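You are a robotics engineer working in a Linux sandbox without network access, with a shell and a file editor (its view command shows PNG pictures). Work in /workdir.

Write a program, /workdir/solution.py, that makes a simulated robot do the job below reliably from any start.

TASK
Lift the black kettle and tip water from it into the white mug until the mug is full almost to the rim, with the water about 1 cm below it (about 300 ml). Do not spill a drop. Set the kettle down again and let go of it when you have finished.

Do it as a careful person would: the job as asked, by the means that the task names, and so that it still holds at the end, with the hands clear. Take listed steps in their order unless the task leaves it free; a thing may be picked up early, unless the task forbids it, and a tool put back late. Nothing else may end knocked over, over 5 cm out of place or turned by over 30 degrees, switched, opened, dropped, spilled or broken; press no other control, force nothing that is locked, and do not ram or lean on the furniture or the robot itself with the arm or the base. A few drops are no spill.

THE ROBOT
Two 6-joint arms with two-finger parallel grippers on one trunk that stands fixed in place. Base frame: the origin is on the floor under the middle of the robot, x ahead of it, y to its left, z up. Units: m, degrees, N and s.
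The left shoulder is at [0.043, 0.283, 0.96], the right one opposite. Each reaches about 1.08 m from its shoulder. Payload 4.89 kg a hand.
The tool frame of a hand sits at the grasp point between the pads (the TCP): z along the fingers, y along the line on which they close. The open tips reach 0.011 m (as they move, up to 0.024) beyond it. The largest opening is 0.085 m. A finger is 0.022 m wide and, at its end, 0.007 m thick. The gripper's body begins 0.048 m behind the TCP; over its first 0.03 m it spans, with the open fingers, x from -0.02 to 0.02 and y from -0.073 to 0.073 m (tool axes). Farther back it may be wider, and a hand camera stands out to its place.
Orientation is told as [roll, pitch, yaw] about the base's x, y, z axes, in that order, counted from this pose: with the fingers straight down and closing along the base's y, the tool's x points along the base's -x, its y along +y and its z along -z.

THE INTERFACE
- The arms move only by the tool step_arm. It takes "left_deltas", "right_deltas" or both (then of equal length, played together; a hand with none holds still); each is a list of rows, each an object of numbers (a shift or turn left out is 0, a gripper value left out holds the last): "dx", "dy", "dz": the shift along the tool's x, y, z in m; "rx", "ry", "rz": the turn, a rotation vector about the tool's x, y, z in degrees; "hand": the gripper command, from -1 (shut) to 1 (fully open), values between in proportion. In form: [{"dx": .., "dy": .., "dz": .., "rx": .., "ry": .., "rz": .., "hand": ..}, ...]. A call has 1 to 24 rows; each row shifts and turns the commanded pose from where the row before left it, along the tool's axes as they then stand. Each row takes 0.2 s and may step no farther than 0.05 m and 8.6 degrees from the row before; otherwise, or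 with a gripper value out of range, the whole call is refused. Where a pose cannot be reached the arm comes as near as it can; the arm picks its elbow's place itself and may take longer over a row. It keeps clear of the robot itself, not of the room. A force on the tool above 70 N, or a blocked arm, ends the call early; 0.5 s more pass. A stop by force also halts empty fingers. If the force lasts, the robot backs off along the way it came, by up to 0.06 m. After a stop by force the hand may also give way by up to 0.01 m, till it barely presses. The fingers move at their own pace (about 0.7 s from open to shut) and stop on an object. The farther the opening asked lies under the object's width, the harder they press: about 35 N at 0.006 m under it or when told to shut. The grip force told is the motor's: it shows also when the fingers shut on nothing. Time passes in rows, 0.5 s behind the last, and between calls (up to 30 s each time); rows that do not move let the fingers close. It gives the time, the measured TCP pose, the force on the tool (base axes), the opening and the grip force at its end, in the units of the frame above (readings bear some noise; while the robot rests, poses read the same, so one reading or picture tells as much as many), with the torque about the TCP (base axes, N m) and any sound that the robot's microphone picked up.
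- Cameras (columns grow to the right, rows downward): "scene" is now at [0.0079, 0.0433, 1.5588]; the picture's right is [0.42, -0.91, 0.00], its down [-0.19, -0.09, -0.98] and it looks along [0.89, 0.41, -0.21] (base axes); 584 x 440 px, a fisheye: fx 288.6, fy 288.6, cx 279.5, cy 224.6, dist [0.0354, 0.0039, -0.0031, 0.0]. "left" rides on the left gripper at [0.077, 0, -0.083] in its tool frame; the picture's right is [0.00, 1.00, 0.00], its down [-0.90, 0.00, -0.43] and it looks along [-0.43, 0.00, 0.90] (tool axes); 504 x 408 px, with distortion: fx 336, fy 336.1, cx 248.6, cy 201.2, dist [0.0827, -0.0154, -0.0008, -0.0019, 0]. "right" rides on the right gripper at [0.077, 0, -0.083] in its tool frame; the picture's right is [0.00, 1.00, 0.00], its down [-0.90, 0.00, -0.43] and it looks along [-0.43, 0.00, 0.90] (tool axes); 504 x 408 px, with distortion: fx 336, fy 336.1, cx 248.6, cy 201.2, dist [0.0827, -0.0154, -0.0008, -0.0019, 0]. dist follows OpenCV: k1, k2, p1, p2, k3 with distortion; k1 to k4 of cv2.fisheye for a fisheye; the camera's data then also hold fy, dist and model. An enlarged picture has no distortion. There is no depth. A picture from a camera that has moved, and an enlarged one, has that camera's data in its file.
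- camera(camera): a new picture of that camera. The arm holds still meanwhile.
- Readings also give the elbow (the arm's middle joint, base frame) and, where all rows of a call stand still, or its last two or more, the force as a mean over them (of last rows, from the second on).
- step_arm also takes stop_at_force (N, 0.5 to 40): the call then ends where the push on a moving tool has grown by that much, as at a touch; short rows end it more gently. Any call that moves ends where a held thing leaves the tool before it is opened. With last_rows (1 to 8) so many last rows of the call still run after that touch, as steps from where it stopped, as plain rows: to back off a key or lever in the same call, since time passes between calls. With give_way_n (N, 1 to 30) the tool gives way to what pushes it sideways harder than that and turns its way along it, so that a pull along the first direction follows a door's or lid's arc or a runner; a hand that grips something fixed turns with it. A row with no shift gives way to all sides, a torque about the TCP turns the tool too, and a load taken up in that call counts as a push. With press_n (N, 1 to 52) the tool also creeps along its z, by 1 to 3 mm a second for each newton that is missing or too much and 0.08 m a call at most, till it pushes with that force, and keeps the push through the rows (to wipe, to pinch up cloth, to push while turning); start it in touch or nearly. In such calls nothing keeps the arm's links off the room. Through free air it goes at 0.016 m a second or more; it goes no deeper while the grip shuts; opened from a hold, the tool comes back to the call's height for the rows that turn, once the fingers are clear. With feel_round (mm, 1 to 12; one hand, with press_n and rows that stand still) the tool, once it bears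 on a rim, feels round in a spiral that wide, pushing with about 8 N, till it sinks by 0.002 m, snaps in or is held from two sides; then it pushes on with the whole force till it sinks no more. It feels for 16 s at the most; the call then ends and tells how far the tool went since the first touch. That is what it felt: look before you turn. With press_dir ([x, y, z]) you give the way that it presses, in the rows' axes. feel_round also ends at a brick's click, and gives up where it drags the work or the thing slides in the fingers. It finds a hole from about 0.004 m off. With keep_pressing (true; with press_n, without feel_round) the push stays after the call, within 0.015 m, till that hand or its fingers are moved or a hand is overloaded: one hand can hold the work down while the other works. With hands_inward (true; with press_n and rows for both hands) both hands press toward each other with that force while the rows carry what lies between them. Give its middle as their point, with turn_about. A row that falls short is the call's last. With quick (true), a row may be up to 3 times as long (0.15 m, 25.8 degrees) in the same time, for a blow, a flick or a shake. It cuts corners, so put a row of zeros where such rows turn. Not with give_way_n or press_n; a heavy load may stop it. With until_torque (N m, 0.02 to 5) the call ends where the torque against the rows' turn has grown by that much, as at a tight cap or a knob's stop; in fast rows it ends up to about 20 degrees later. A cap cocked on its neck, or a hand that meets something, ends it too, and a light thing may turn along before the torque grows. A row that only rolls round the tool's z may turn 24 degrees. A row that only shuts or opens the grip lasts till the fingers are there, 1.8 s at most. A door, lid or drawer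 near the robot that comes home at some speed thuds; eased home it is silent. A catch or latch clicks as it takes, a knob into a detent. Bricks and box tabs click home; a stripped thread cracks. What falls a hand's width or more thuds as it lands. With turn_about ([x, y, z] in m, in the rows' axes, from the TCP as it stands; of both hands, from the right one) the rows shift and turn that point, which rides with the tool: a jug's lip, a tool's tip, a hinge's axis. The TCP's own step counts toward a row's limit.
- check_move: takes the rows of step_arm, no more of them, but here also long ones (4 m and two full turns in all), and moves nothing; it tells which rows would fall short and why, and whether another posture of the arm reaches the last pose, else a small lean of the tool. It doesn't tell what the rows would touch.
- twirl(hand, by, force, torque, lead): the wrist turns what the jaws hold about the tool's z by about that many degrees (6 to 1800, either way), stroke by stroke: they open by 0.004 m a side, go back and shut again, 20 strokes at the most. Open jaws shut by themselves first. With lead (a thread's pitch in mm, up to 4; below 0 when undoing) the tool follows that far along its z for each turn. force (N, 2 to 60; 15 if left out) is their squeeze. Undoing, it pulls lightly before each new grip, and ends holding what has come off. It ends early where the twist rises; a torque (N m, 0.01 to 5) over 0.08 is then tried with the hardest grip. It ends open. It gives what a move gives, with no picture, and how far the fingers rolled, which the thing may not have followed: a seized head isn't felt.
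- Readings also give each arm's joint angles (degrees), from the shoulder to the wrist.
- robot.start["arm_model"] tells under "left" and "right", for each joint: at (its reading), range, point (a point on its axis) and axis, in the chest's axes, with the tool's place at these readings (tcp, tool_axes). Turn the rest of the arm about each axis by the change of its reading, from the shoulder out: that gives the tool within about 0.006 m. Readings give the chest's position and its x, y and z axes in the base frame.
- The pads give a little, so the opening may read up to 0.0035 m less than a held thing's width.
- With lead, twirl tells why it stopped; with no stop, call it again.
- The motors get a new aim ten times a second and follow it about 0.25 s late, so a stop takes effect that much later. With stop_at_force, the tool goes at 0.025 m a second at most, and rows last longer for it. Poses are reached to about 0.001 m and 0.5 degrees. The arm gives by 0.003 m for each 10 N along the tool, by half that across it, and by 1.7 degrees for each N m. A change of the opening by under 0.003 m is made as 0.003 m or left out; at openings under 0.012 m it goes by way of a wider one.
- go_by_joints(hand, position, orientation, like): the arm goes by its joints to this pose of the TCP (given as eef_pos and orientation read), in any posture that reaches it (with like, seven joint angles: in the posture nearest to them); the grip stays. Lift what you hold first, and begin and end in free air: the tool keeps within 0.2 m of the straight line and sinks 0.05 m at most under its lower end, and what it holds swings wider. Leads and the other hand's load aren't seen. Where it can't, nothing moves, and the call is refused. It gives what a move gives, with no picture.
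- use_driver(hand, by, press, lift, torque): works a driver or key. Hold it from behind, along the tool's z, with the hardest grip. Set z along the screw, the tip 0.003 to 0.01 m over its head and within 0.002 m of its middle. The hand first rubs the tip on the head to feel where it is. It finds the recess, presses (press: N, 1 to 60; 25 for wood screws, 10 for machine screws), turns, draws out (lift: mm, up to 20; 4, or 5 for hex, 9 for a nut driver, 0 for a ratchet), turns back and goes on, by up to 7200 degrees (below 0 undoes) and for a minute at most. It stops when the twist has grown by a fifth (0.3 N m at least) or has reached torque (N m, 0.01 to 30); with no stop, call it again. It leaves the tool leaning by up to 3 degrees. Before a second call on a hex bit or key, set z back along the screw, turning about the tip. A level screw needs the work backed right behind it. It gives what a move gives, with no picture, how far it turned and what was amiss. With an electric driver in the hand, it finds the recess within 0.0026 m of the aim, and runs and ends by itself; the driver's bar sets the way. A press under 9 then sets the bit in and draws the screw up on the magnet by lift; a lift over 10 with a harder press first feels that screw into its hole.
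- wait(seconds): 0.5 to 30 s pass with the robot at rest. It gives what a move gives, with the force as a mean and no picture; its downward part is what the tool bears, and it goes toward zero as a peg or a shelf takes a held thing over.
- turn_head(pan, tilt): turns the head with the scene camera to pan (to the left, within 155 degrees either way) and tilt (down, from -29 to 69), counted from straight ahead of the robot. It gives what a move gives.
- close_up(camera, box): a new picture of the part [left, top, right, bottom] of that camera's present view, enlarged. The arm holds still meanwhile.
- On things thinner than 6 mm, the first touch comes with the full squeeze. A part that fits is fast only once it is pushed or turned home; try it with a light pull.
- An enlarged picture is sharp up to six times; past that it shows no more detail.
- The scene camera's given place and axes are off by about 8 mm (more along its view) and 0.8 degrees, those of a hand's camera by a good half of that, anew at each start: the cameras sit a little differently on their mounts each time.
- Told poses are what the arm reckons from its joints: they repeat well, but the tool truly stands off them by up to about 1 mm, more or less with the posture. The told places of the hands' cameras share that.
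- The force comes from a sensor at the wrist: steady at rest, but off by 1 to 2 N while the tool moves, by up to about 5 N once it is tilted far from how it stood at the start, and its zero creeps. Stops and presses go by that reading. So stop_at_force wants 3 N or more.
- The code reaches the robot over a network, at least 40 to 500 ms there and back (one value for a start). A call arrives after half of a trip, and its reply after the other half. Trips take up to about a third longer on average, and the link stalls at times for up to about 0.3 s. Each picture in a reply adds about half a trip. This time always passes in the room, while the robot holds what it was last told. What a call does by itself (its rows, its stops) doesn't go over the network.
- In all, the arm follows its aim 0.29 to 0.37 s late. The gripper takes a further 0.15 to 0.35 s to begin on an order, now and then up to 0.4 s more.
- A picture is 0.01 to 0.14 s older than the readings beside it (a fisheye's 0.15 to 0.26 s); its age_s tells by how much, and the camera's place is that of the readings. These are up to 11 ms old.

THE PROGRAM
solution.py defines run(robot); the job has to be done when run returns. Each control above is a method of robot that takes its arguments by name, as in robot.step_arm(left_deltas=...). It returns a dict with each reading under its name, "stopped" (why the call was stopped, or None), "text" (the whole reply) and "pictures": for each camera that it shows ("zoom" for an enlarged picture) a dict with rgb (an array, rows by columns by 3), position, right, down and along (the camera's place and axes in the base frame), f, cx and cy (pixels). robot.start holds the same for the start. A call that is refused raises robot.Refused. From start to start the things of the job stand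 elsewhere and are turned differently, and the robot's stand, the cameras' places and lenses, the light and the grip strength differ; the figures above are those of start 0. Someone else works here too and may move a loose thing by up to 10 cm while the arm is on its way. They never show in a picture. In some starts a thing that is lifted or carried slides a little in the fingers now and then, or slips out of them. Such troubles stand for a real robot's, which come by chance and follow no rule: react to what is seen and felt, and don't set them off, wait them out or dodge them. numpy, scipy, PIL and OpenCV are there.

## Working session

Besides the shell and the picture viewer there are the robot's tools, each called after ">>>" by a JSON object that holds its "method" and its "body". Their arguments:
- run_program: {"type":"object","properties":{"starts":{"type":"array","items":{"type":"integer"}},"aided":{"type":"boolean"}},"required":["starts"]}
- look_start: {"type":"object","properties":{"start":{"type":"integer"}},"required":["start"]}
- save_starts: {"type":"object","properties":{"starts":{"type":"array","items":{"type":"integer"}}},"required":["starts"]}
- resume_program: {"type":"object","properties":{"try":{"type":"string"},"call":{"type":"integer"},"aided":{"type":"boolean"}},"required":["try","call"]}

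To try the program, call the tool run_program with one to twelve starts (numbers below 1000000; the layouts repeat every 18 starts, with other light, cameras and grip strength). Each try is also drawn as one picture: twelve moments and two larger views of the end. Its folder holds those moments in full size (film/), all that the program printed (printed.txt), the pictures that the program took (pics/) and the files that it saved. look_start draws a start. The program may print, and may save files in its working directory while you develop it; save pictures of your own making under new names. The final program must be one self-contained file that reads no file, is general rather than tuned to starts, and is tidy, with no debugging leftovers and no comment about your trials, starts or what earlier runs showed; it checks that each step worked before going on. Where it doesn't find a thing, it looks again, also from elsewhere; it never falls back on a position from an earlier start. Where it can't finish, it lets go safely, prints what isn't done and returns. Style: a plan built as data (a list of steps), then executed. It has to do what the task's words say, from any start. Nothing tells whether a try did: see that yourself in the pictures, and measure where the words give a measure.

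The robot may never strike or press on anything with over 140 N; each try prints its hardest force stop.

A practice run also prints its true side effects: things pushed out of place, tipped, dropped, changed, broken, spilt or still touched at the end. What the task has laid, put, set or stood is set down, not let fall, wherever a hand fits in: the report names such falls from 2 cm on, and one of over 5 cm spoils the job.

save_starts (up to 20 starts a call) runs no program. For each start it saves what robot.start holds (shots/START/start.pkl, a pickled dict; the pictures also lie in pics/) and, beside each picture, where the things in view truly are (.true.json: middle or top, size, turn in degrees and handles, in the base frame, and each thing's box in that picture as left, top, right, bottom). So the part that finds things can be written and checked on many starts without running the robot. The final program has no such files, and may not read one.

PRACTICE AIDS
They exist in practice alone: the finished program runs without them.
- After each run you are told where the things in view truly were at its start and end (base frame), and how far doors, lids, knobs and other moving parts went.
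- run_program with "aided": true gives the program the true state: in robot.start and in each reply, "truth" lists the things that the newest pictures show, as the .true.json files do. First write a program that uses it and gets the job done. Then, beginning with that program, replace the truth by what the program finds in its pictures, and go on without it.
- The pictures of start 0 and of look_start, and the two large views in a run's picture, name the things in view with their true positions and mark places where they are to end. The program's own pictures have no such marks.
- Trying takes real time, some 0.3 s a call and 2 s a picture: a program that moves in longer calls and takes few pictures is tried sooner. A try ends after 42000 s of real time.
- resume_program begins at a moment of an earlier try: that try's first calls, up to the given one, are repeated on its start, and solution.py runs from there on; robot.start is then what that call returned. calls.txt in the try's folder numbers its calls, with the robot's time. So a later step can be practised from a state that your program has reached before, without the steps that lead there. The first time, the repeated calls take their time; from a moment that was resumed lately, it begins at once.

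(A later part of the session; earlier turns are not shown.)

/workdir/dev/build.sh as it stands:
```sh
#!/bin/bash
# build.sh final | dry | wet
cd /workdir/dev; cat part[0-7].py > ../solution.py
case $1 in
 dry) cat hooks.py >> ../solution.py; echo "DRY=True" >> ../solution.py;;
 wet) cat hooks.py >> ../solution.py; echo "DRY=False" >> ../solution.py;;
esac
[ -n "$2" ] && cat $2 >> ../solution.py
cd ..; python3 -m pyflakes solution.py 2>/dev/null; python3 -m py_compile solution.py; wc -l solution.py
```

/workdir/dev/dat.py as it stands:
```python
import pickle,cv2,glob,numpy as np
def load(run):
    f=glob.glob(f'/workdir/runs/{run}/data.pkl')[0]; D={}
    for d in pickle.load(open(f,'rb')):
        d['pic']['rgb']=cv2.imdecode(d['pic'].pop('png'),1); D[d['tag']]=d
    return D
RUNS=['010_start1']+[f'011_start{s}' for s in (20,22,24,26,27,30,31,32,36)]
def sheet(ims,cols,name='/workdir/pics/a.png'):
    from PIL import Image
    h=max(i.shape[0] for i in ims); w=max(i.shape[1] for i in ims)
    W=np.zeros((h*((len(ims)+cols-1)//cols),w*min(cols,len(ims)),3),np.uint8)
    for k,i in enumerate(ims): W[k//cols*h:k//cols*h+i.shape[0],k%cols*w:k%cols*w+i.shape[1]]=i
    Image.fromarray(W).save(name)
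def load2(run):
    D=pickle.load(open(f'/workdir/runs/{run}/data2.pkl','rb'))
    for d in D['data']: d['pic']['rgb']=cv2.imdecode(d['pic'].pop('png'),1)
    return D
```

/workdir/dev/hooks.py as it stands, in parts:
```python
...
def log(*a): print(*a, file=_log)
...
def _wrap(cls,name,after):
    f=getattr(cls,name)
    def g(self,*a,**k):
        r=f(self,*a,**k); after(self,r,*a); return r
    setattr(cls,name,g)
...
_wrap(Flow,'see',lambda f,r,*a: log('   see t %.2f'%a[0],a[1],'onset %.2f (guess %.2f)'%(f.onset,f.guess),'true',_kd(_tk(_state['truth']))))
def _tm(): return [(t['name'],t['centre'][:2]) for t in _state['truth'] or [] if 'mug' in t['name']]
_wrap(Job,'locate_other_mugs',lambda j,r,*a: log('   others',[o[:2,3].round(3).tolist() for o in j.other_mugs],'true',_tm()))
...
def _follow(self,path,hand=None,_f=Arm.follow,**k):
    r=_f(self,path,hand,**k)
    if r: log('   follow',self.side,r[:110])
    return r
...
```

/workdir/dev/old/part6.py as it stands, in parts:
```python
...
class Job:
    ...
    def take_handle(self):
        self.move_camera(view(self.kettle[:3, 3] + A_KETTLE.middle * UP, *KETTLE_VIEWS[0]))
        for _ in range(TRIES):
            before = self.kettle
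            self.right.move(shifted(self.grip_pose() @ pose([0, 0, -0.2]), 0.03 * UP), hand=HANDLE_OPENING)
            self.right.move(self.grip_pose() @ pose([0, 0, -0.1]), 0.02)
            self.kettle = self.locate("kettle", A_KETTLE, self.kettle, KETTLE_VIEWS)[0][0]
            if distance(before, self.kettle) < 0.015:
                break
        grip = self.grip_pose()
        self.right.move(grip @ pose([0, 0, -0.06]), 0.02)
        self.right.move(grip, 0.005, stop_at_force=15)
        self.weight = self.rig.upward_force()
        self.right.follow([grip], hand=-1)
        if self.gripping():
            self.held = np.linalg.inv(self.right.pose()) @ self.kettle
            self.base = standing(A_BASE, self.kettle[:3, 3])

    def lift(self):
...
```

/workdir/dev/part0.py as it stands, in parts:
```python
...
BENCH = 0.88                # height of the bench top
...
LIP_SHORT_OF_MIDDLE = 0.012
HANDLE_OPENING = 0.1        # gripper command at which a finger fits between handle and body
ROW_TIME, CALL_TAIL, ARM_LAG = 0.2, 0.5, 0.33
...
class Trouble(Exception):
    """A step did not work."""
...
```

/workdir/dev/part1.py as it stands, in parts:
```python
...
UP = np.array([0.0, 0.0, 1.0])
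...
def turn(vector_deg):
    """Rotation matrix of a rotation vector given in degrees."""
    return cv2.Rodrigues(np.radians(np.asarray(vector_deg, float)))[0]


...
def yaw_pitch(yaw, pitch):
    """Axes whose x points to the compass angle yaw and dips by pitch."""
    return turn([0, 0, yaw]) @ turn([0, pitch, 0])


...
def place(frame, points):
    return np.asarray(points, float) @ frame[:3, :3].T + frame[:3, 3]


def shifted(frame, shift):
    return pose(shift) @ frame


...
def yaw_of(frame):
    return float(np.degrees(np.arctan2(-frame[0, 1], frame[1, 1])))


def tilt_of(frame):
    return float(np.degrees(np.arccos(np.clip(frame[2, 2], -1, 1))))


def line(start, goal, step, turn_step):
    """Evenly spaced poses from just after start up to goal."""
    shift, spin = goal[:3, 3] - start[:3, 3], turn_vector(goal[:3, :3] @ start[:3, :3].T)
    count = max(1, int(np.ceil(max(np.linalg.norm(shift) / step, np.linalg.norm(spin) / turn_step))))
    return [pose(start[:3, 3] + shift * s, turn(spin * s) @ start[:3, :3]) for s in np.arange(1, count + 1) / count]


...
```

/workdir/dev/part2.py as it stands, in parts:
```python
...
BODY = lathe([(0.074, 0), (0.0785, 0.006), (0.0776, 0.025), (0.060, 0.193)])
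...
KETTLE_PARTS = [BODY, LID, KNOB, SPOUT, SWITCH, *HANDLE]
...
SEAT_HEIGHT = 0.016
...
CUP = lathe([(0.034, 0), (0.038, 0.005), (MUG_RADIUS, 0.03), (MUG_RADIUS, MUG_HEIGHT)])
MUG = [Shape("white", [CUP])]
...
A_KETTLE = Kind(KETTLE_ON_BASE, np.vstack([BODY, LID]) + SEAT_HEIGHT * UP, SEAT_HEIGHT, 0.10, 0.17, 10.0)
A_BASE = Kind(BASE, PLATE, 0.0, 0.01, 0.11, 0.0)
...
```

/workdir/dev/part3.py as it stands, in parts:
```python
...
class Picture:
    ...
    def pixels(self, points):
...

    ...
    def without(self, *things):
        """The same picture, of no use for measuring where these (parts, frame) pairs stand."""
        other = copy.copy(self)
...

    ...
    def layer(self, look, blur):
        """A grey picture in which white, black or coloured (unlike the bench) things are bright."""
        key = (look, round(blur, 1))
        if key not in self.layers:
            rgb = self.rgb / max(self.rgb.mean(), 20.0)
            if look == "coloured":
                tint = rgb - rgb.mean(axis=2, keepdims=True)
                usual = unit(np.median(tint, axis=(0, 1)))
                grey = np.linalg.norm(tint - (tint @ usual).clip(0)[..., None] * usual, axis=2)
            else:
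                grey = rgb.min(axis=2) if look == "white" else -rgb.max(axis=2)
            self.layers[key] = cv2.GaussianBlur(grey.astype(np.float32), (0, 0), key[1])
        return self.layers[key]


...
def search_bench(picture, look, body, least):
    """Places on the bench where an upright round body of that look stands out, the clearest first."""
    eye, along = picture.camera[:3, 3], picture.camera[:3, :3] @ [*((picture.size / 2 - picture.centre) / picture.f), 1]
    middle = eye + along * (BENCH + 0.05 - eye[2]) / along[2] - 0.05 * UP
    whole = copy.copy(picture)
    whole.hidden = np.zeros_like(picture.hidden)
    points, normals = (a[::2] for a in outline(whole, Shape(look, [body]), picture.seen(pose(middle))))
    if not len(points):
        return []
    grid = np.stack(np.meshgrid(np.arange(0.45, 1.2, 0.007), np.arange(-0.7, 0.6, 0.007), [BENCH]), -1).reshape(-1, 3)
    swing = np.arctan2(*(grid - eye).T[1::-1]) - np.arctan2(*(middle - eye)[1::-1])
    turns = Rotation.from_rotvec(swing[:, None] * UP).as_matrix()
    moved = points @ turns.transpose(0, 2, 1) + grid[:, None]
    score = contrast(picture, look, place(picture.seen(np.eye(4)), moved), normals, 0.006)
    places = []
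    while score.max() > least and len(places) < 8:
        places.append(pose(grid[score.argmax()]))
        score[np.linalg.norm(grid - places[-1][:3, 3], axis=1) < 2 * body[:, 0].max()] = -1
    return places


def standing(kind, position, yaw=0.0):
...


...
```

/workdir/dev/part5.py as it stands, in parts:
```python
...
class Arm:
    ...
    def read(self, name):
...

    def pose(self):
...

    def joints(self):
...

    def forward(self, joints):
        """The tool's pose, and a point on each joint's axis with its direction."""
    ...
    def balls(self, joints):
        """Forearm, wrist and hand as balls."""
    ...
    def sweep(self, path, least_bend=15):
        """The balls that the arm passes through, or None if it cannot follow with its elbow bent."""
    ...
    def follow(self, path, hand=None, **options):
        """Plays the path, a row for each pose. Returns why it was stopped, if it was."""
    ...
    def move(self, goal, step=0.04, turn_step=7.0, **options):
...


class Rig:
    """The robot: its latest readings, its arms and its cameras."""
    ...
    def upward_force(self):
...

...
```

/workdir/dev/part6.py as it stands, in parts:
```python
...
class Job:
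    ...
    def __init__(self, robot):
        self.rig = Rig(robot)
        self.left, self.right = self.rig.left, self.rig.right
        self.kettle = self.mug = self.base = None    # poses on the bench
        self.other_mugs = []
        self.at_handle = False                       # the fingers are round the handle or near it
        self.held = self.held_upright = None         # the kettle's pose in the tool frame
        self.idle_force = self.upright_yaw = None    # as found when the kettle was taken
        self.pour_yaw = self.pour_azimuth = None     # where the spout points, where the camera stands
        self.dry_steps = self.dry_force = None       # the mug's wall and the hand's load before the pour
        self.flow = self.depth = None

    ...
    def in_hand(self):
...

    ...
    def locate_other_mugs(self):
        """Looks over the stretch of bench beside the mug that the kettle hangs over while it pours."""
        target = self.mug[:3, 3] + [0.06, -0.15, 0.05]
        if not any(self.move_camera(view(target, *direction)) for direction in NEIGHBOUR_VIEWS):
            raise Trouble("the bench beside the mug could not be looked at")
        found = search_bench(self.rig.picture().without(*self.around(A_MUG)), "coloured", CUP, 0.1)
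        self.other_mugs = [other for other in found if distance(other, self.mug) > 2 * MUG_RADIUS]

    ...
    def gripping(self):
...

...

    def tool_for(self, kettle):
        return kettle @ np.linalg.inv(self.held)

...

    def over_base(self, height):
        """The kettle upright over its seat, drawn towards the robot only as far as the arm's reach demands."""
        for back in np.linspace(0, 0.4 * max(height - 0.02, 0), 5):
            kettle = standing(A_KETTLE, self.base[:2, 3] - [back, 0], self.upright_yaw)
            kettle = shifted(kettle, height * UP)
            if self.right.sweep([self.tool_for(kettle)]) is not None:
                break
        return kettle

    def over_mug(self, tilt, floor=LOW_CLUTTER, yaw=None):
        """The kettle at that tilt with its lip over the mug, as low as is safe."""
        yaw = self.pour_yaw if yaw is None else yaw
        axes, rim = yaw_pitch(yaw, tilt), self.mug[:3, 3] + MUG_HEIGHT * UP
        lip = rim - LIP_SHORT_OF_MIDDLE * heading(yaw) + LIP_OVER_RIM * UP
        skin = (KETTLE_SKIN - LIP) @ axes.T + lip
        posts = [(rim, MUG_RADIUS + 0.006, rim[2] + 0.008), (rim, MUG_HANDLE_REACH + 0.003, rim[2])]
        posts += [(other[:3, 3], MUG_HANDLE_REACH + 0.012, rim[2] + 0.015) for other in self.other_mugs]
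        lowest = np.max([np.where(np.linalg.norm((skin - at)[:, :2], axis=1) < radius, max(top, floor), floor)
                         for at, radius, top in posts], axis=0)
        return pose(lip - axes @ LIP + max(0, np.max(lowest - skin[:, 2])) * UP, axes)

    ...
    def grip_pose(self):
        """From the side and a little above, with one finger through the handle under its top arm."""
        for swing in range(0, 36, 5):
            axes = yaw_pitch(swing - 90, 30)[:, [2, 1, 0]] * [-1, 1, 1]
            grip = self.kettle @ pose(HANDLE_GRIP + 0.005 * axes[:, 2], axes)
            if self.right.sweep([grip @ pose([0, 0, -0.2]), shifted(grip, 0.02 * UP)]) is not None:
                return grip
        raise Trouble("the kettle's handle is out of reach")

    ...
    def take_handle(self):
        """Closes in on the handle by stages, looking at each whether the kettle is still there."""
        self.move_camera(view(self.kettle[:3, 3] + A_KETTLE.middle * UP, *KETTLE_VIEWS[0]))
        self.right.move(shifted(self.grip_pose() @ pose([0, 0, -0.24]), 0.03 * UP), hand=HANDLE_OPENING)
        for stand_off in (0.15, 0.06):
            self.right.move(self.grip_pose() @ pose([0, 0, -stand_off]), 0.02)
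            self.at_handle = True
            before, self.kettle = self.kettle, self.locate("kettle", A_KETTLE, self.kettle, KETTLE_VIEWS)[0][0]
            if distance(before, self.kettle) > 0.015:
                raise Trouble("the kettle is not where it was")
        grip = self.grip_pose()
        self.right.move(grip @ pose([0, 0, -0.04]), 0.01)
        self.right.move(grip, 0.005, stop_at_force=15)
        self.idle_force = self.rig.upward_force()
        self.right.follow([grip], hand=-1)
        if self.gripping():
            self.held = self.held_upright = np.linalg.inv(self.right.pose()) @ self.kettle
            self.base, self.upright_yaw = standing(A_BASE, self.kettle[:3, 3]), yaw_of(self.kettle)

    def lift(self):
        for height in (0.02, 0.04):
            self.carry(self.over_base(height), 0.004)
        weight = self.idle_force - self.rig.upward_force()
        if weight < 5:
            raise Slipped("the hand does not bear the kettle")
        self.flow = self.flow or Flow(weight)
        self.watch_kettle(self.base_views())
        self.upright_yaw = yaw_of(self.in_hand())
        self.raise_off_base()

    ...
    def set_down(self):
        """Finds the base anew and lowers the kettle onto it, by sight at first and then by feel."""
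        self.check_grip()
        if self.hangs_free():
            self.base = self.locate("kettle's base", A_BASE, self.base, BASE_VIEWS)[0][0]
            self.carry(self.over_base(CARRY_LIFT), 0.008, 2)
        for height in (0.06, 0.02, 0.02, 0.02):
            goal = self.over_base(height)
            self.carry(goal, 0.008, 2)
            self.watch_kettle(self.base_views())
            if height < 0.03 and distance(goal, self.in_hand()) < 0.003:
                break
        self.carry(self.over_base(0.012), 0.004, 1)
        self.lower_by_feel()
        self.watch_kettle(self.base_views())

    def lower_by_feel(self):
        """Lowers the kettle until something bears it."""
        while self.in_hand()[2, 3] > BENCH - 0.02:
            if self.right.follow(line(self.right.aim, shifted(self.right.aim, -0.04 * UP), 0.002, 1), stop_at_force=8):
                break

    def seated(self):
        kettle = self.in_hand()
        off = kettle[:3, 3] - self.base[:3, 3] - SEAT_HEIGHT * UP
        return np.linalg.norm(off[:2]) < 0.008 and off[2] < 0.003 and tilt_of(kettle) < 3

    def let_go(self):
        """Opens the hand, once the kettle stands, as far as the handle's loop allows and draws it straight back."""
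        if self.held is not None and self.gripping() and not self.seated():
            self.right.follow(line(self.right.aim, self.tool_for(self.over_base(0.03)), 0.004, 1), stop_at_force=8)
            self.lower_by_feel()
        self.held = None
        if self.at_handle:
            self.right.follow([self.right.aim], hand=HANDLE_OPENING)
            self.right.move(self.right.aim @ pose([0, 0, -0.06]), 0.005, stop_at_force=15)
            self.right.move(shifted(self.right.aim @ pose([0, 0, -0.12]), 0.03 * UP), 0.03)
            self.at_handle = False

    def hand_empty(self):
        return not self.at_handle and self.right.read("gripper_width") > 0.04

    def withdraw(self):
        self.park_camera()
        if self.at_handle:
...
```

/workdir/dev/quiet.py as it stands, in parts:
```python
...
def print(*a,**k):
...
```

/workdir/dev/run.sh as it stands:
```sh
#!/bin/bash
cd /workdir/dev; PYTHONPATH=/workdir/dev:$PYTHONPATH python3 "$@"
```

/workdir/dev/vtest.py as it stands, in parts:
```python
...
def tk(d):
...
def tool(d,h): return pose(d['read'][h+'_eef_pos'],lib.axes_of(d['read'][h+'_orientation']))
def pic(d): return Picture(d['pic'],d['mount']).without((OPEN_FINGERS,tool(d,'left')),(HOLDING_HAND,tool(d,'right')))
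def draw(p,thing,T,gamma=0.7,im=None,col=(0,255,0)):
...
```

```bash
cd /workdir/dev; cat > /tmp/c.py <<'E'
exec(open('vtest.py').read())
import pickle
st=pickle.load(open('/workdir/shots/12/start.pkl','rb'))
class R: start=st
rig=Rig(R); A=rig.right
print(A.low,A.high)
for q in ([17.9,73.3,19.5,167.3,101.1,10.8],[18.4,78.8,19.8,178.2,103.2,17.7],[16.9,70,17.3,147.1,96.9,2.1]):
    t,p,a=A.forward(np.array(q)); print(t[:3,3]); print(p.round(3)); print('lowest',A.balls(np.array(q))[:,2].min())
D=load2('014_start102')
d=[d for d in D['data'] if d['step']=='set down'][-1]
print(d['held']); print(d['truth'])
sheet([cv2.imread('/workdir/runs/014_start102/film/'+f)[...,::-1] for f in('09_105s.png','10_120s.png')]+[d['pic']['rgb']],3)
E
./run.sh /tmp/c.py; cat /workdir/runs/014_start109/log.txt | cut -c1-220 | tail -22
```

```text
[-167.  -92.    5.  -63. -167. -172.] [167. 109. 161. 270. 167. 172.]
[ 1.0361 -0.0127  1.0959]
[[ 0.06  -0.42   0.96 ]
 [ 0.017 -0.289  0.96 ]
 [ 0.445 -0.288  1.082]
 [ 0.818 -0.168  1.063]
 [ 0.779 -0.047  1.063]
 [ 0.9   -0.028  1.133]]
lowest 1.0340607631000431
[ 1.0354 -0.0124  1.0397]
[[ 0.06  -0.42   0.96 ]
 [ 0.016 -0.289  0.96 ]
 [ 0.453 -0.282  1.043]
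 [ 0.821 -0.159  0.984]
 [ 0.781 -0.039  0.984]
 [ 0.896 -0.025  1.065]]
lowest 0.954417332137054
[ 1.0329 -0.0146  1.0894]
[[ 0.06  -0.42   0.96 ]
 [ 0.02  -0.288  0.96 ]
 [ 0.44  -0.297  1.105]
 [ 0.815 -0.183  1.124]
 [ 0.778 -0.062  1.124]
 [ 0.911 -0.034  1.16 ]]
lowest 1.058861540905935
[[ 0.1333  0.2544 -0.9579  0.1537]
 [ 0.9911 -0.0323  0.1294  0.1018]
 [ 0.002  -0.9666 -0.2564  0.0434]
 [ 0.      0.      0.      1.    ]]
[{'name': 'kettle', 'centre': [1.029, 0.076, 1.047], 'size': [0.219, 0.156, 0.196], 'yaw': -82.0, 'tilt': 2, 'foot_top_z': [0.945, 1.149], 'handles': [[1.043, -0.016, 1.063]]}, {'name': 'mug', 'centre': [0.688, 0.048, 0.927], 'size': [0.116, 0.078, 0.095], 'yaw': -153.0, 'tilt': 0, 'foot_top_z': [0.88, 0.975], 'handles': [[0.641, 0.023, 0.935]]}, {'name': 'kettle lid', 'centre': [1.029, 0.106, 1.147], 'handles': [[1.027, 0.122, 1.171]], 'moves': 'turns', 'axis': [0.99, 0.14, -0.03], 'pivot': [1.037, 0.048, 1.148], 'now': -0.0, 'shut_open': [0.0, 82.0]}, {'name': 'kettle switch', 'centre': [0.935, 0.038, 0.975], 'handles': [[0.931, 0.035, 0.979]], 'moves': 'turns', 'axis': [0.61, -0.79, 0.0], 'pivot': [0.966, 0.062, 0.973], 'now': 0.0, 'shut_open': [0.0, 14.0]}, {'name': 'kettle plug', 'centre': [1.218, -0.08, 1.02], 'size': [0.036, 0.04, 0.043], 'yaw': -90.0, 'tilt': 90, 'foot_top_z': [1.0, 1.04]}, {'name': 'kettle base cord', 'centre': [1.177, -0.018, 0.903], 'corners': [[1.122, 0.108, 0.89], [1.122, 0.108, 0.89], [1.201, -0.088, 0.906], [1.206, -0.082, 0.955]], 'top_z': 0.99}, {'name': 'kettle base', 'centre': [1.03, 0.108, 0.891], 'size': [0.179, 0.179, 0.023], 'yaw': -90.0, 'tilt': 0, 'foot_top_z': [0.88, 0.903]}, {'name': 'microwave power dial', 'centre': [0.62, 0.397, 1.074], 'handles': [[0.62, 0.397, 1.074]], 'moves': 'turns', 'axis': [1.0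, 0.0, 0.0], 'pivot': [0.634, 0.397, 1.074], 'now': 180.0, 'shut_open': [0.0, 180.0]}, {'name': 'microwave timer dial', 'centre': [0.62, 0.397, 0.977], 'handles': [[0.62, 0.397, 0.977]], 'moves': 'turns', 'axis': [1.0, 0.0, 0.0], 'pivot': [0.634, 0.397, 0.977], 'now': -0.0, 'shut_open': [0.0, 300.0]}, {'name': 'tea tin', 'centre': [1.162, -0.099, 1.416], 'size': [0.074, 0.074, 0.113], 'yaw': -92.0, 'tilt': 0, 'foot_top_z': [1.36, 1.473]}, {'name': 'mug', 'centre': [0.809, -0.199, 0.927], 'size': [0.116, 0.078, 0.095], 'yaw': 40.0, 'tilt': 0, 'foot_top_z': [0.88, 0.975], 'handles': [[0.85, -0.165, 0.935]]}, {'name': 'microwave plug', 'centre': [1.218, 0.29, 1.02], 'size': [0.036, 0.04, 0.043], 'yaw': -90.0, 'tilt': 90, 'foot_top_z': [1.0, 1.04]}, {'name': 'lid', 'centre': [1.162, -0.099, 1.467], 'size': [0.082, 0.082, 0.018], 'yaw': -92.0, 'tilt': 0, 'foot_top_z': [1.458, 1.476]}, {'name': 'tea tin', 'centre': [1.171, -0.235, 1.416], 'size': [0.074, 0.074, 0.113], 'yaw': -94.0, 'tilt': 0, 'foot_top_z': [1.36, 1.473]}, {'name': 'microwave cord', 'centre': [1.126, 0.343, 0.903], 'corners': [[0.994, 0.42, 0.92], [0.994, 0.42, 0.92], [1.205, 0.284, 0.911], [1.207, 0.29, 0.962]], 'top_z': 0.99}, {'name': 'worktop joint sample', 'centre': [0.93, -0.403, 0.906], 'size': [0.205, 0.12, 0.052], 'yaw': -90.0, 'tilt': 0, 'foot_top_z': [0.88, 0.932]}]
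   watch mug [0.7753 0.1361 0.882 ] [('mug', [0.792, 0.141]), ('mug', [0.856, -0.24])]
   support [0.96, 0.84, 1.0]
   mug [0.7753 0.1361 0.882 ] depth None
STEP pour 98.4
STEP take back 98.4
   watch foot [1.0112 0.101  1.0139] y97.2 t3.3 r3.9 lip [1.0132 0.1911 1.2047] | true foot [1.0117 0.1007 1.0136] y97.2 t3.4 r3.8 lip [1.0134 0.1911 1.2042] w 0.0312 22.6
   support [0.85]
STEP set down 120.0
   inspect 0.01 (165, 39, 0.5) (array([1.0297, 0.1085]), -0.0)
   watch foot [1.02   0.1037 0.9538] y98.7 t1.4 r2.3 lip [1.0153 0.1866 1.1477] | true foot [1.019  0.1041 0.9537] y98.7 t1.2 r2.5 lip [1.0149 0.1865 1.1478] w 0.0317 22.8
   watch foot [1.0233 0.1081 0.9148] y97.6 t0.1 r1.7 lip [1.0187 0.1866 1.1106] | true foot [1.0227 0.1079 0.915 ] y97.7 t0.2 r1.6 lip [1.0175 0.1864 1.1107] w 0.0319 23.2
   watch foot [1.0253 0.1085 0.9153] y97.0 t0.1 r1.1 lip [1.0196 0.1867 1.1111] | true foot [1.0239 0.1087 0.9154] y97.2 t-0.1 r1.3 lip [1.0185 0.1865 1.1114] w 0.0319 22.4
   watch foot [1.0262 0.1091 0.9162] y96.8 t-0.1 r0.8 lip [1.0196 0.1866 1.1123] | true foot [1.0252 0.109  0.9163] y96.7 t-0.1 r0.8 lip [1.0187 0.1866 1.1124] w 0.0319 23.1
   follow right stopped in row 11 (right hand): the force on the tool changed by as much as was asked; the commanded pose now 
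   watch foot [1.0283 0.1098 0.8966] y96.6 t-0.5 r0.2 lip [1.0202 0.1857 1.0932] | true foot [1.027  0.1096 0.8968] y96.6 t-0.4 r0.3 lip [1.0193 0.1858 1.0933] w 0.0319 22.4
   support [0.84, 0.91, 0.89, 0.85, 0.85, 0.87, 0.91]
   base [1.0297 0.1085]
STEP let go 142.2
   support []
STEP withdraw 151.7
   support []
END 159.9
```

View /workdir/pics/a.png

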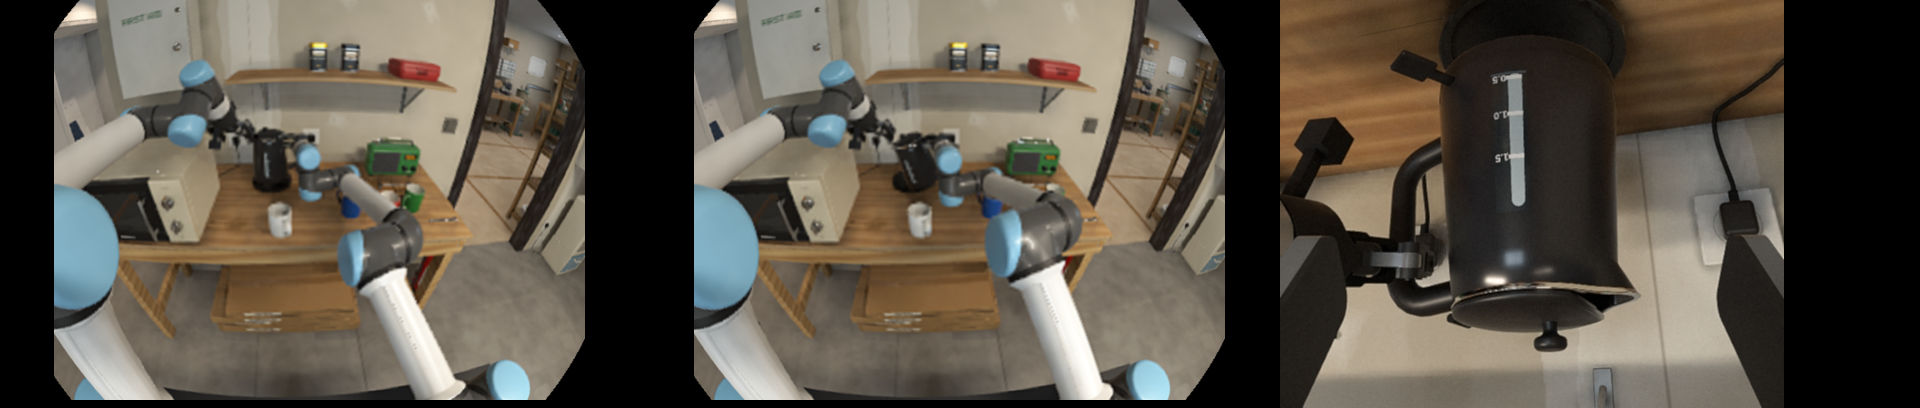

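```bash
cd /workdir/dev; cat > /tmp/b.py <<'E'
exec(open('vtest.py').read())
import glob
for s in range(100,112):
    D=load2(f'014_start{s}'); o=[]
    for d in D['data']:
        K=tk(d)
        if d['step'] in('lift','take back','set down') and K is not None:
            T=tool(d,'right'); y,t,r=Rotation.from_matrix(K[:3,:3]).as_euler('ZYX',degrees=True)
            x='%s dip%.0f t%.1f r%.1f y%.0f'%(d['step'][0],np.degrees(np.arcsin(-T[2,2])),t,r,y)
            if not o or o[-1][1:]!=x[1:]: o.append(x)
    print(s,'grip',d['read']['right_grip_force'],' | '.join(o))
E
./run.sh /tmp/b.py
```

```text
100 grip 28.8 l dip30 t0.9 r2.0 y96 | l dip28 t1.4 r1.5 y98 | t dip26 t1.9 r1.0 y98 | s dip26 t0.7 r0.7 y97 | s dip25 t-0.1 r0.5 y97 | s dip24 t-0.5 r-0.0 y97
101 grip 29.3 l dip30 t0.1 r2.3 y96 | l dip28 t0.0 r1.4 y97 | t dip26 t2.6 r1.4 y98 | s dip26 t2.7 r1.4 y98 | s dip25 t0.8 r0.9 y97 | s dip25 t0.5 r0.4 y96 | s dip24 t-0.4 r0.0 y96
102 grip 31.2 l dip30 t4.0 r5.6 y97 | l dip25 t1.4 r4.1 y99 | t dip21 t3.0 r3.8 y96 | s dip21 t3.0 r3.9 y97 | s dip17 t1.2 r2.3 y99 | s dip15 t0.7 r1.8 y98
103 grip 21.0 l dip30 t7.7 r2.9 y97 | l dip27 t1.7 r2.1 y100 | t dip25 t1.8 r0.4 y103 | s dip25 t2.0 r0.5 y103 | s dip25 t0.2 r0.5 y97 | s dip25 t-0.2 r0.4 y98 | s dip24 t-0.4 r-0.1 y97
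104 grip 32.8 l dip30 t-0.2 r1.9 y97 | l dip28 t-0.4 r1.1 y98 | t dip27 t-0.7 r-1.1 y101 | s dip27 t-0.6 r-1.1 y101 | s dip28 t0.0 r-0.6 y96 | s dip28 t-0.2 r-0.4 y97 | s dip28 t-0.1 r-0.4 y97 | s dip29 t-0.4 r-0.4 y97
105 grip 29.6 l dip30 t2.6 r2.5 y96 | l dip28 t1.2 r1.8 y98 | t dip26 t1.9 r1.5 y98 | s dip26 t1.9 r1.6 y98 | s dip26 t1.8 r1.7 y98 | s dip25 t1.3 r1.2 y98 | s dip24 t0.3 r0.6 y97 | s dip23 t-0.2 r-0.0 y97
106 grip 19.5 l dip30 t8.3 r2.8 y97 | l dip28 t2.7 r2.2 y100 | t dip26 t1.5 r0.7 y104 | s dip26 t1.6 r0.5 y104 | s dip26 t0.3 r0.6 y98 | s dip25 t-0.2 r0.3 y97 | s dip25 t-0.0 r-0.1 y97
107 grip 25.9 l dip30 t4.9 r2.4 y98 | l dip28 t0.9 r1.7 y100 | t dip27 t2.2 r1.4 y100 | s dip25 t0.8 r0.9 y99 | s dip25 t-0.2 r0.4 y98 | s dip25 t-0.5 r0.2 y98
108 grip 40.6 l dip30 t-0.4 r0.6 y95 | l dip29 t-0.4 r0.7 y96 | t dip28 t-1.3 r2.3 y97 | s dip28 t-1.1 r2.3 y97 | s dip26 t-0.2 r0.0 y95 | s dip26 t-0.4 r0.2 y95 | s dip26 t-0.7 r-0.1 y95
109 grip 22.4 l dip30 t6.3 r6.0 y97 | l dip24 t2.9 r4.3 y100 | t dip19 t3.4 r3.8 y97 | s dip19 t3.5 r3.8 y97 | s dip19 t3.4 r3.9 y97 | s dip15 t1.2 r2.5 y99 | s dip13 t0.2 r1.6 y98 | s dip12 t-0.1 r1.3 y97 | s dip11 t-0.1 r0.8 y97 | s dip10 t-0.4 r0.3 y97
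110 grip 42.7 l dip30 t0.1 r0.8 y94 | l dip29 t-0.1 r0.8 y95 | t dip29 t-0.8 r2.6 y98 | s dip29 t-0.7 r2.6 y97 | s dip26 t0.2 r0.1 y95 | s dip27 t0.2 r0.6 y94 | s dip26 t-0.4 r0.0 y95
111 grip 43.7 l dip30 t-0.7 r0.9 y93 | l dip29 t-0.3 r0.3 y93 | t dip28 t-1.0 r-0.2 y99 | s dip28 t-0.5 r-0.4 y93 | s dip28 t-0.4 r-0.1 y93 | s dip28 t-1.2 r-0.4 y93
```

```bash
cd /workdir/dev; cat > /tmp/n.py <<'E'
exec(open('vtest.py').read())
src=open('part3.py').read().replace("places.append(pose(grid[score.argmax()]))","places.append(pose(grid[score.argmax()])); SC.append(score.max())")
exec(src)
ims=[]
for s in range(100,112):
    D=load2(f'014_start{s}'); d=[d for d in D['data'] if d['step']=='choose'][0]
    p=pic(d).without((KETTLE_PARTS,tool(d,'right')@d['held'])); SC=[]
    F=search_bench(p,'coloured',CUP,0.1); im=np.ascontiguousarray(p.rgb.astype(np.uint8))
    for f,sc in zip(F,SC):
        draw(p,MUG,f,im=im); u=p.pixels(f[:3,3]+0.05*UP); cv2.putText(im,'%.2f'%sc,(int(u[0])-18,int(u[1])),0,0.55,(255,255,0),2)
    ims.append(cv2.resize(im,None,fx=.8,fy=.8))
sheet(ims,4)
E
./run.sh /tmp/n.py
```

```text
(no output)
```

View /workdir/pics/a.png

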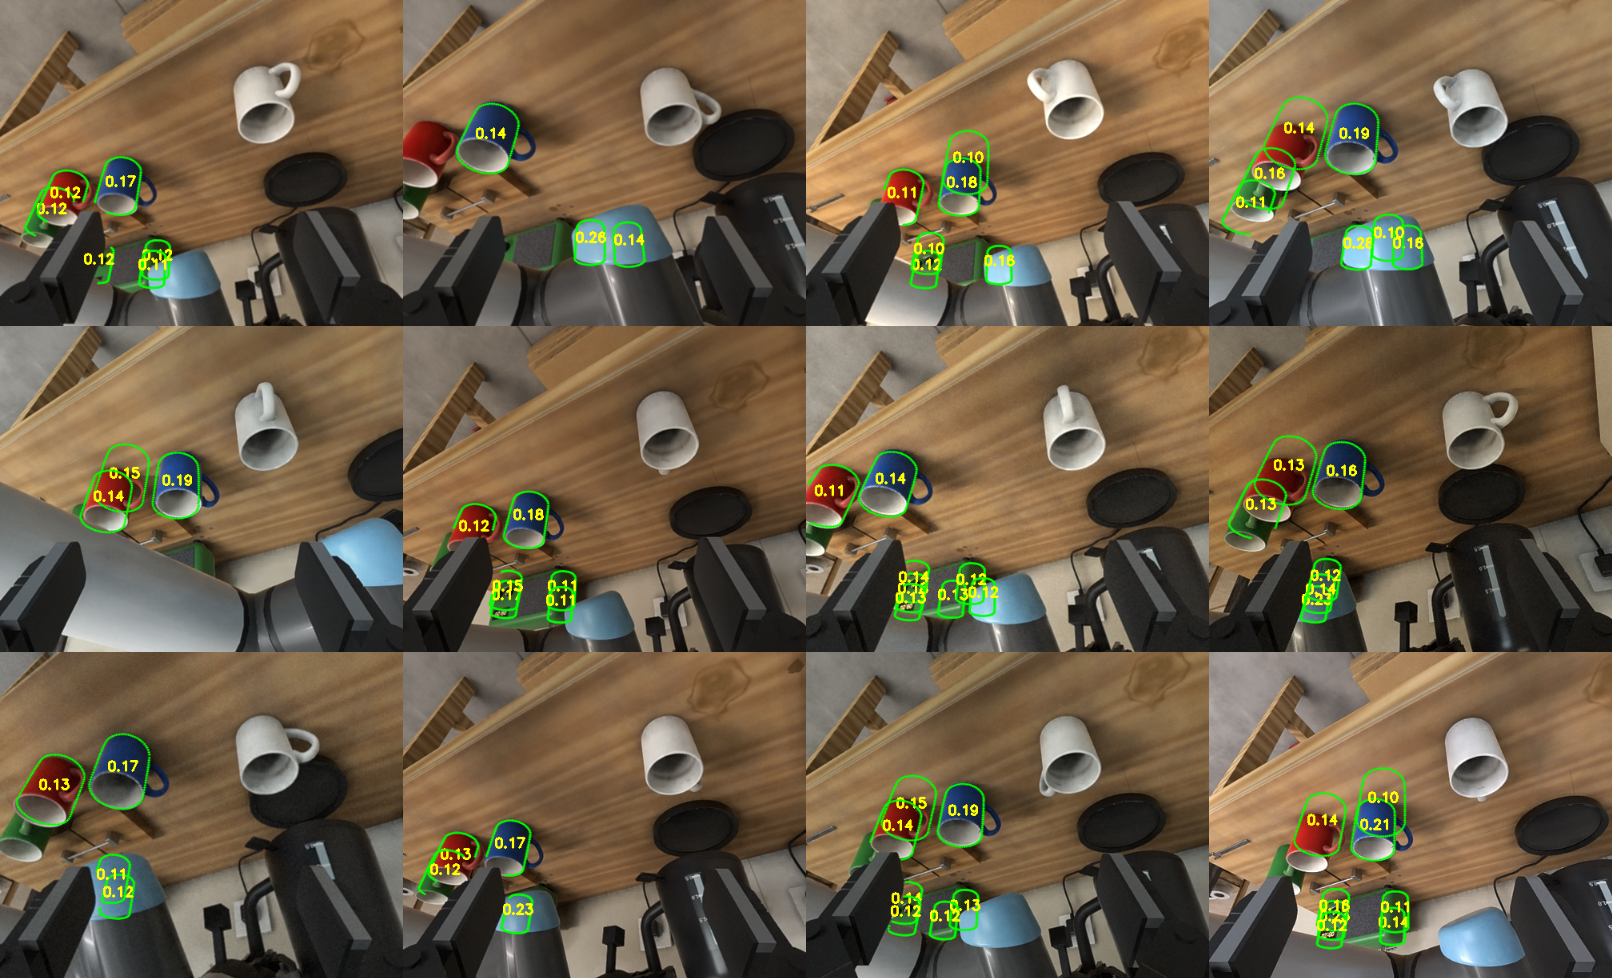

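```bash
cd /workdir/dev; cat > ed.py <<'E'
def edit(f,*pairs):
    f='/workdir/dev/'+f; s=open(f).read()
    for p in pairs:
        if len(p)==2:
            a,b=p; assert s.count(a)==1,(f,s.count(a),a); s=s.replace(a,b)
        else:
            a,e,b=p; i=s.index(a); j=s.index(e,i); s=s[:i]+b+s[j:]
    open(f,'w').write(s)
E
cat > /tmp/e.py <<'E'
from ed import edit
edit('part0.py',('HANDLE_OPENING =','GRIP_DIP, LEAST_DIP = 30.0, 26.0  # of the fingers; any flatter, and the wrist sinks to the mugs\nHANDLE_OPENING ='))
edit('part6.py',
('"coloured", CUP, 0.1)','"coloured", CUP, 0.11)'),
('        self.idle_force = self.upright_yaw = None    # as found when the kettle was taken\n','        self.idle_force = None                       # what the empty hand reads in its grip pose\n'),
('    def over_base(self','    def over_mug','''    def over_base(self, height):
        """The kettle over its seat, turned and drawn towards the robot only as far as the arm's reach demands.

        It swings freely about the line on which the fingers close, so some of that lean is left as it is.
        """
        for share in np.linspace(0, 1, 6):
            spot = self.base[:2, 3] - [share * 0.4 * max(height - 0.02, 0), 0]
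            kettle = shifted(standing(A_KETTLE, spot, yaw_of(self.kettle) - 15 * share), height * UP)
            dip = np.degrees(np.arcsin(-self.tool_for(kettle)[2, 2]))
            kettle = kettle @ pose(axes=turn([max(LEAST_DIP - dip, 0), 0, 0]))
            if self.right.sweep([self.tool_for(kettle)], least_bend=20) is not None:
                break
        return kettle

'''),
('yaw_pitch(swing - 90, 30)','yaw_pitch(swing - 90, GRIP_DIP)'),
('''        for stand_off in (0.15, 0.06):
            self.right.move(self.grip_pose() @ pose([0, 0, -stand_off]), 0.02)
            self.at_handle = True
''','''        self.idle_force = self.rig.upward_force()
        for stand_off in (0.15, 0.06):
            self.right.move(self.grip_pose() @ pose([0, 0, -stand_off]), 0.02)
            self.at_handle = True
'''),
('''        self.idle_force = self.rig.upward_force()
        self.right.follow([grip], hand=-1)''','''        self.right.follow([grip], hand=-1)'''),
('            self.base, self.upright_yaw = standing(A_BASE, self.kettle[:3, 3]), yaw_of(self.kettle)\n','            self.base = standing(A_BASE, self.kettle[:3, 3])\n'),
('self.idle_force - self.rig.upward_force()\n        if weight','self.load()\n        if weight'),
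('        self.upright_yaw = yaw_of(self.in_hand())\n',''),
('    def tool_for(self','''    def load(self):
        return self.idle_force - self.rig.upward_force()

    def tool_for(self'''),
('self.over_base(0.012), 0.004, 1','self.over_base(0.016), 0.004, 1'),
('    def seated(self','    def hand_empty','''    def seated(self):
        kettle = self.in_hand()
        aside, lowest = np.linalg.norm(kettle[:2, 3] - self.base[:2, 3]), place(kettle, BODY)[:, 2].min()
        return aside < 0.006 and lowest < BENCH + SEAT_HEIGHT + 0.003 and tilt_of(kettle) < 8

    def let_go(self):
        """Opens the hand, once the kettle stands, as far as the handle's loop allows and draws it straight back."""
        if self.held is not None and self.gripping() and not self.seated():
            self.right.follow(line(self.right.aim, self.tool_for(self.over_base(0.03)), 0.004, 1), stop_at_force=8)
            if not self.lower_by_feel():
                raise Trouble("the kettle does not stand yet")
        self.held = None
        if self.at_handle:
            self.right.follow([self.right.aim], hand=HANDLE_OPENING)
            self.right.move(shifted(self.right.aim, -0.006 * UP), 0.003)
            if self.load() > 5:
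                raise Trouble("the kettle hangs on a finger")
            self.right.move(self.right.aim @ pose([0, 0, -0.06]), 0.005, stop_at_force=15)
            self.right.move(shifted(self.right.aim @ pose([0, 0, -0.12]), 0.03 * UP), 0.03)
            self.at_handle = False

'''),
('    def lower_by_feel','    def seated','''    def lower_by_feel(self):
        """Lowers the kettle until something bears it. Tells whether that was felt."""
        stopped = None
        while not stopped and self.in_hand()[2, 3] > BENCH - 0.02:
            path = line(self.right.aim, shifted(self.right.aim, -0.04 * UP), 0.002, 1)
            stopped = self.right.follow(path, stop_at_force=8)
        return "force" in (stopped or "")

'''))
edit('hooks.py',("def _tm()","_wrap(Job,'load',lambda j,r,*a: log('   load %.2f'%r))\n_wrap(Job,'lower_by_feel',lambda j,r,*a: log('   felt',r,'F',j.right.read('ft_force'),j.idle_force,'joints',j.right.joints()))\ndef _tm()"),
("    if r: log('   follow',self.side,r[:110])","    if r: log('   follow',self.side,r[:110],'goal',path[-1][:3,3],'at',self.pose()[:3,3],self.joints())"))
E
./run.sh /tmp/e.py; ./build.sh dry; awk 'length>120' part*.py
cat > sm.py <<'E'
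import sys,glob,re
for f in sorted(glob.glob(f'/workdir/runs/{sys.argv[1]}*/log.txt')):
    L=open(f).read().split('\n'); print('==',f.split('/')[3],L[-2])
    for i,l in enumerate(L):
        if re.search(sys.argv[2],l): print(l[:int(sys.argv[3]) if len(sys.argv)>3 else 200])
E
```

```text
1238 solution.py
```

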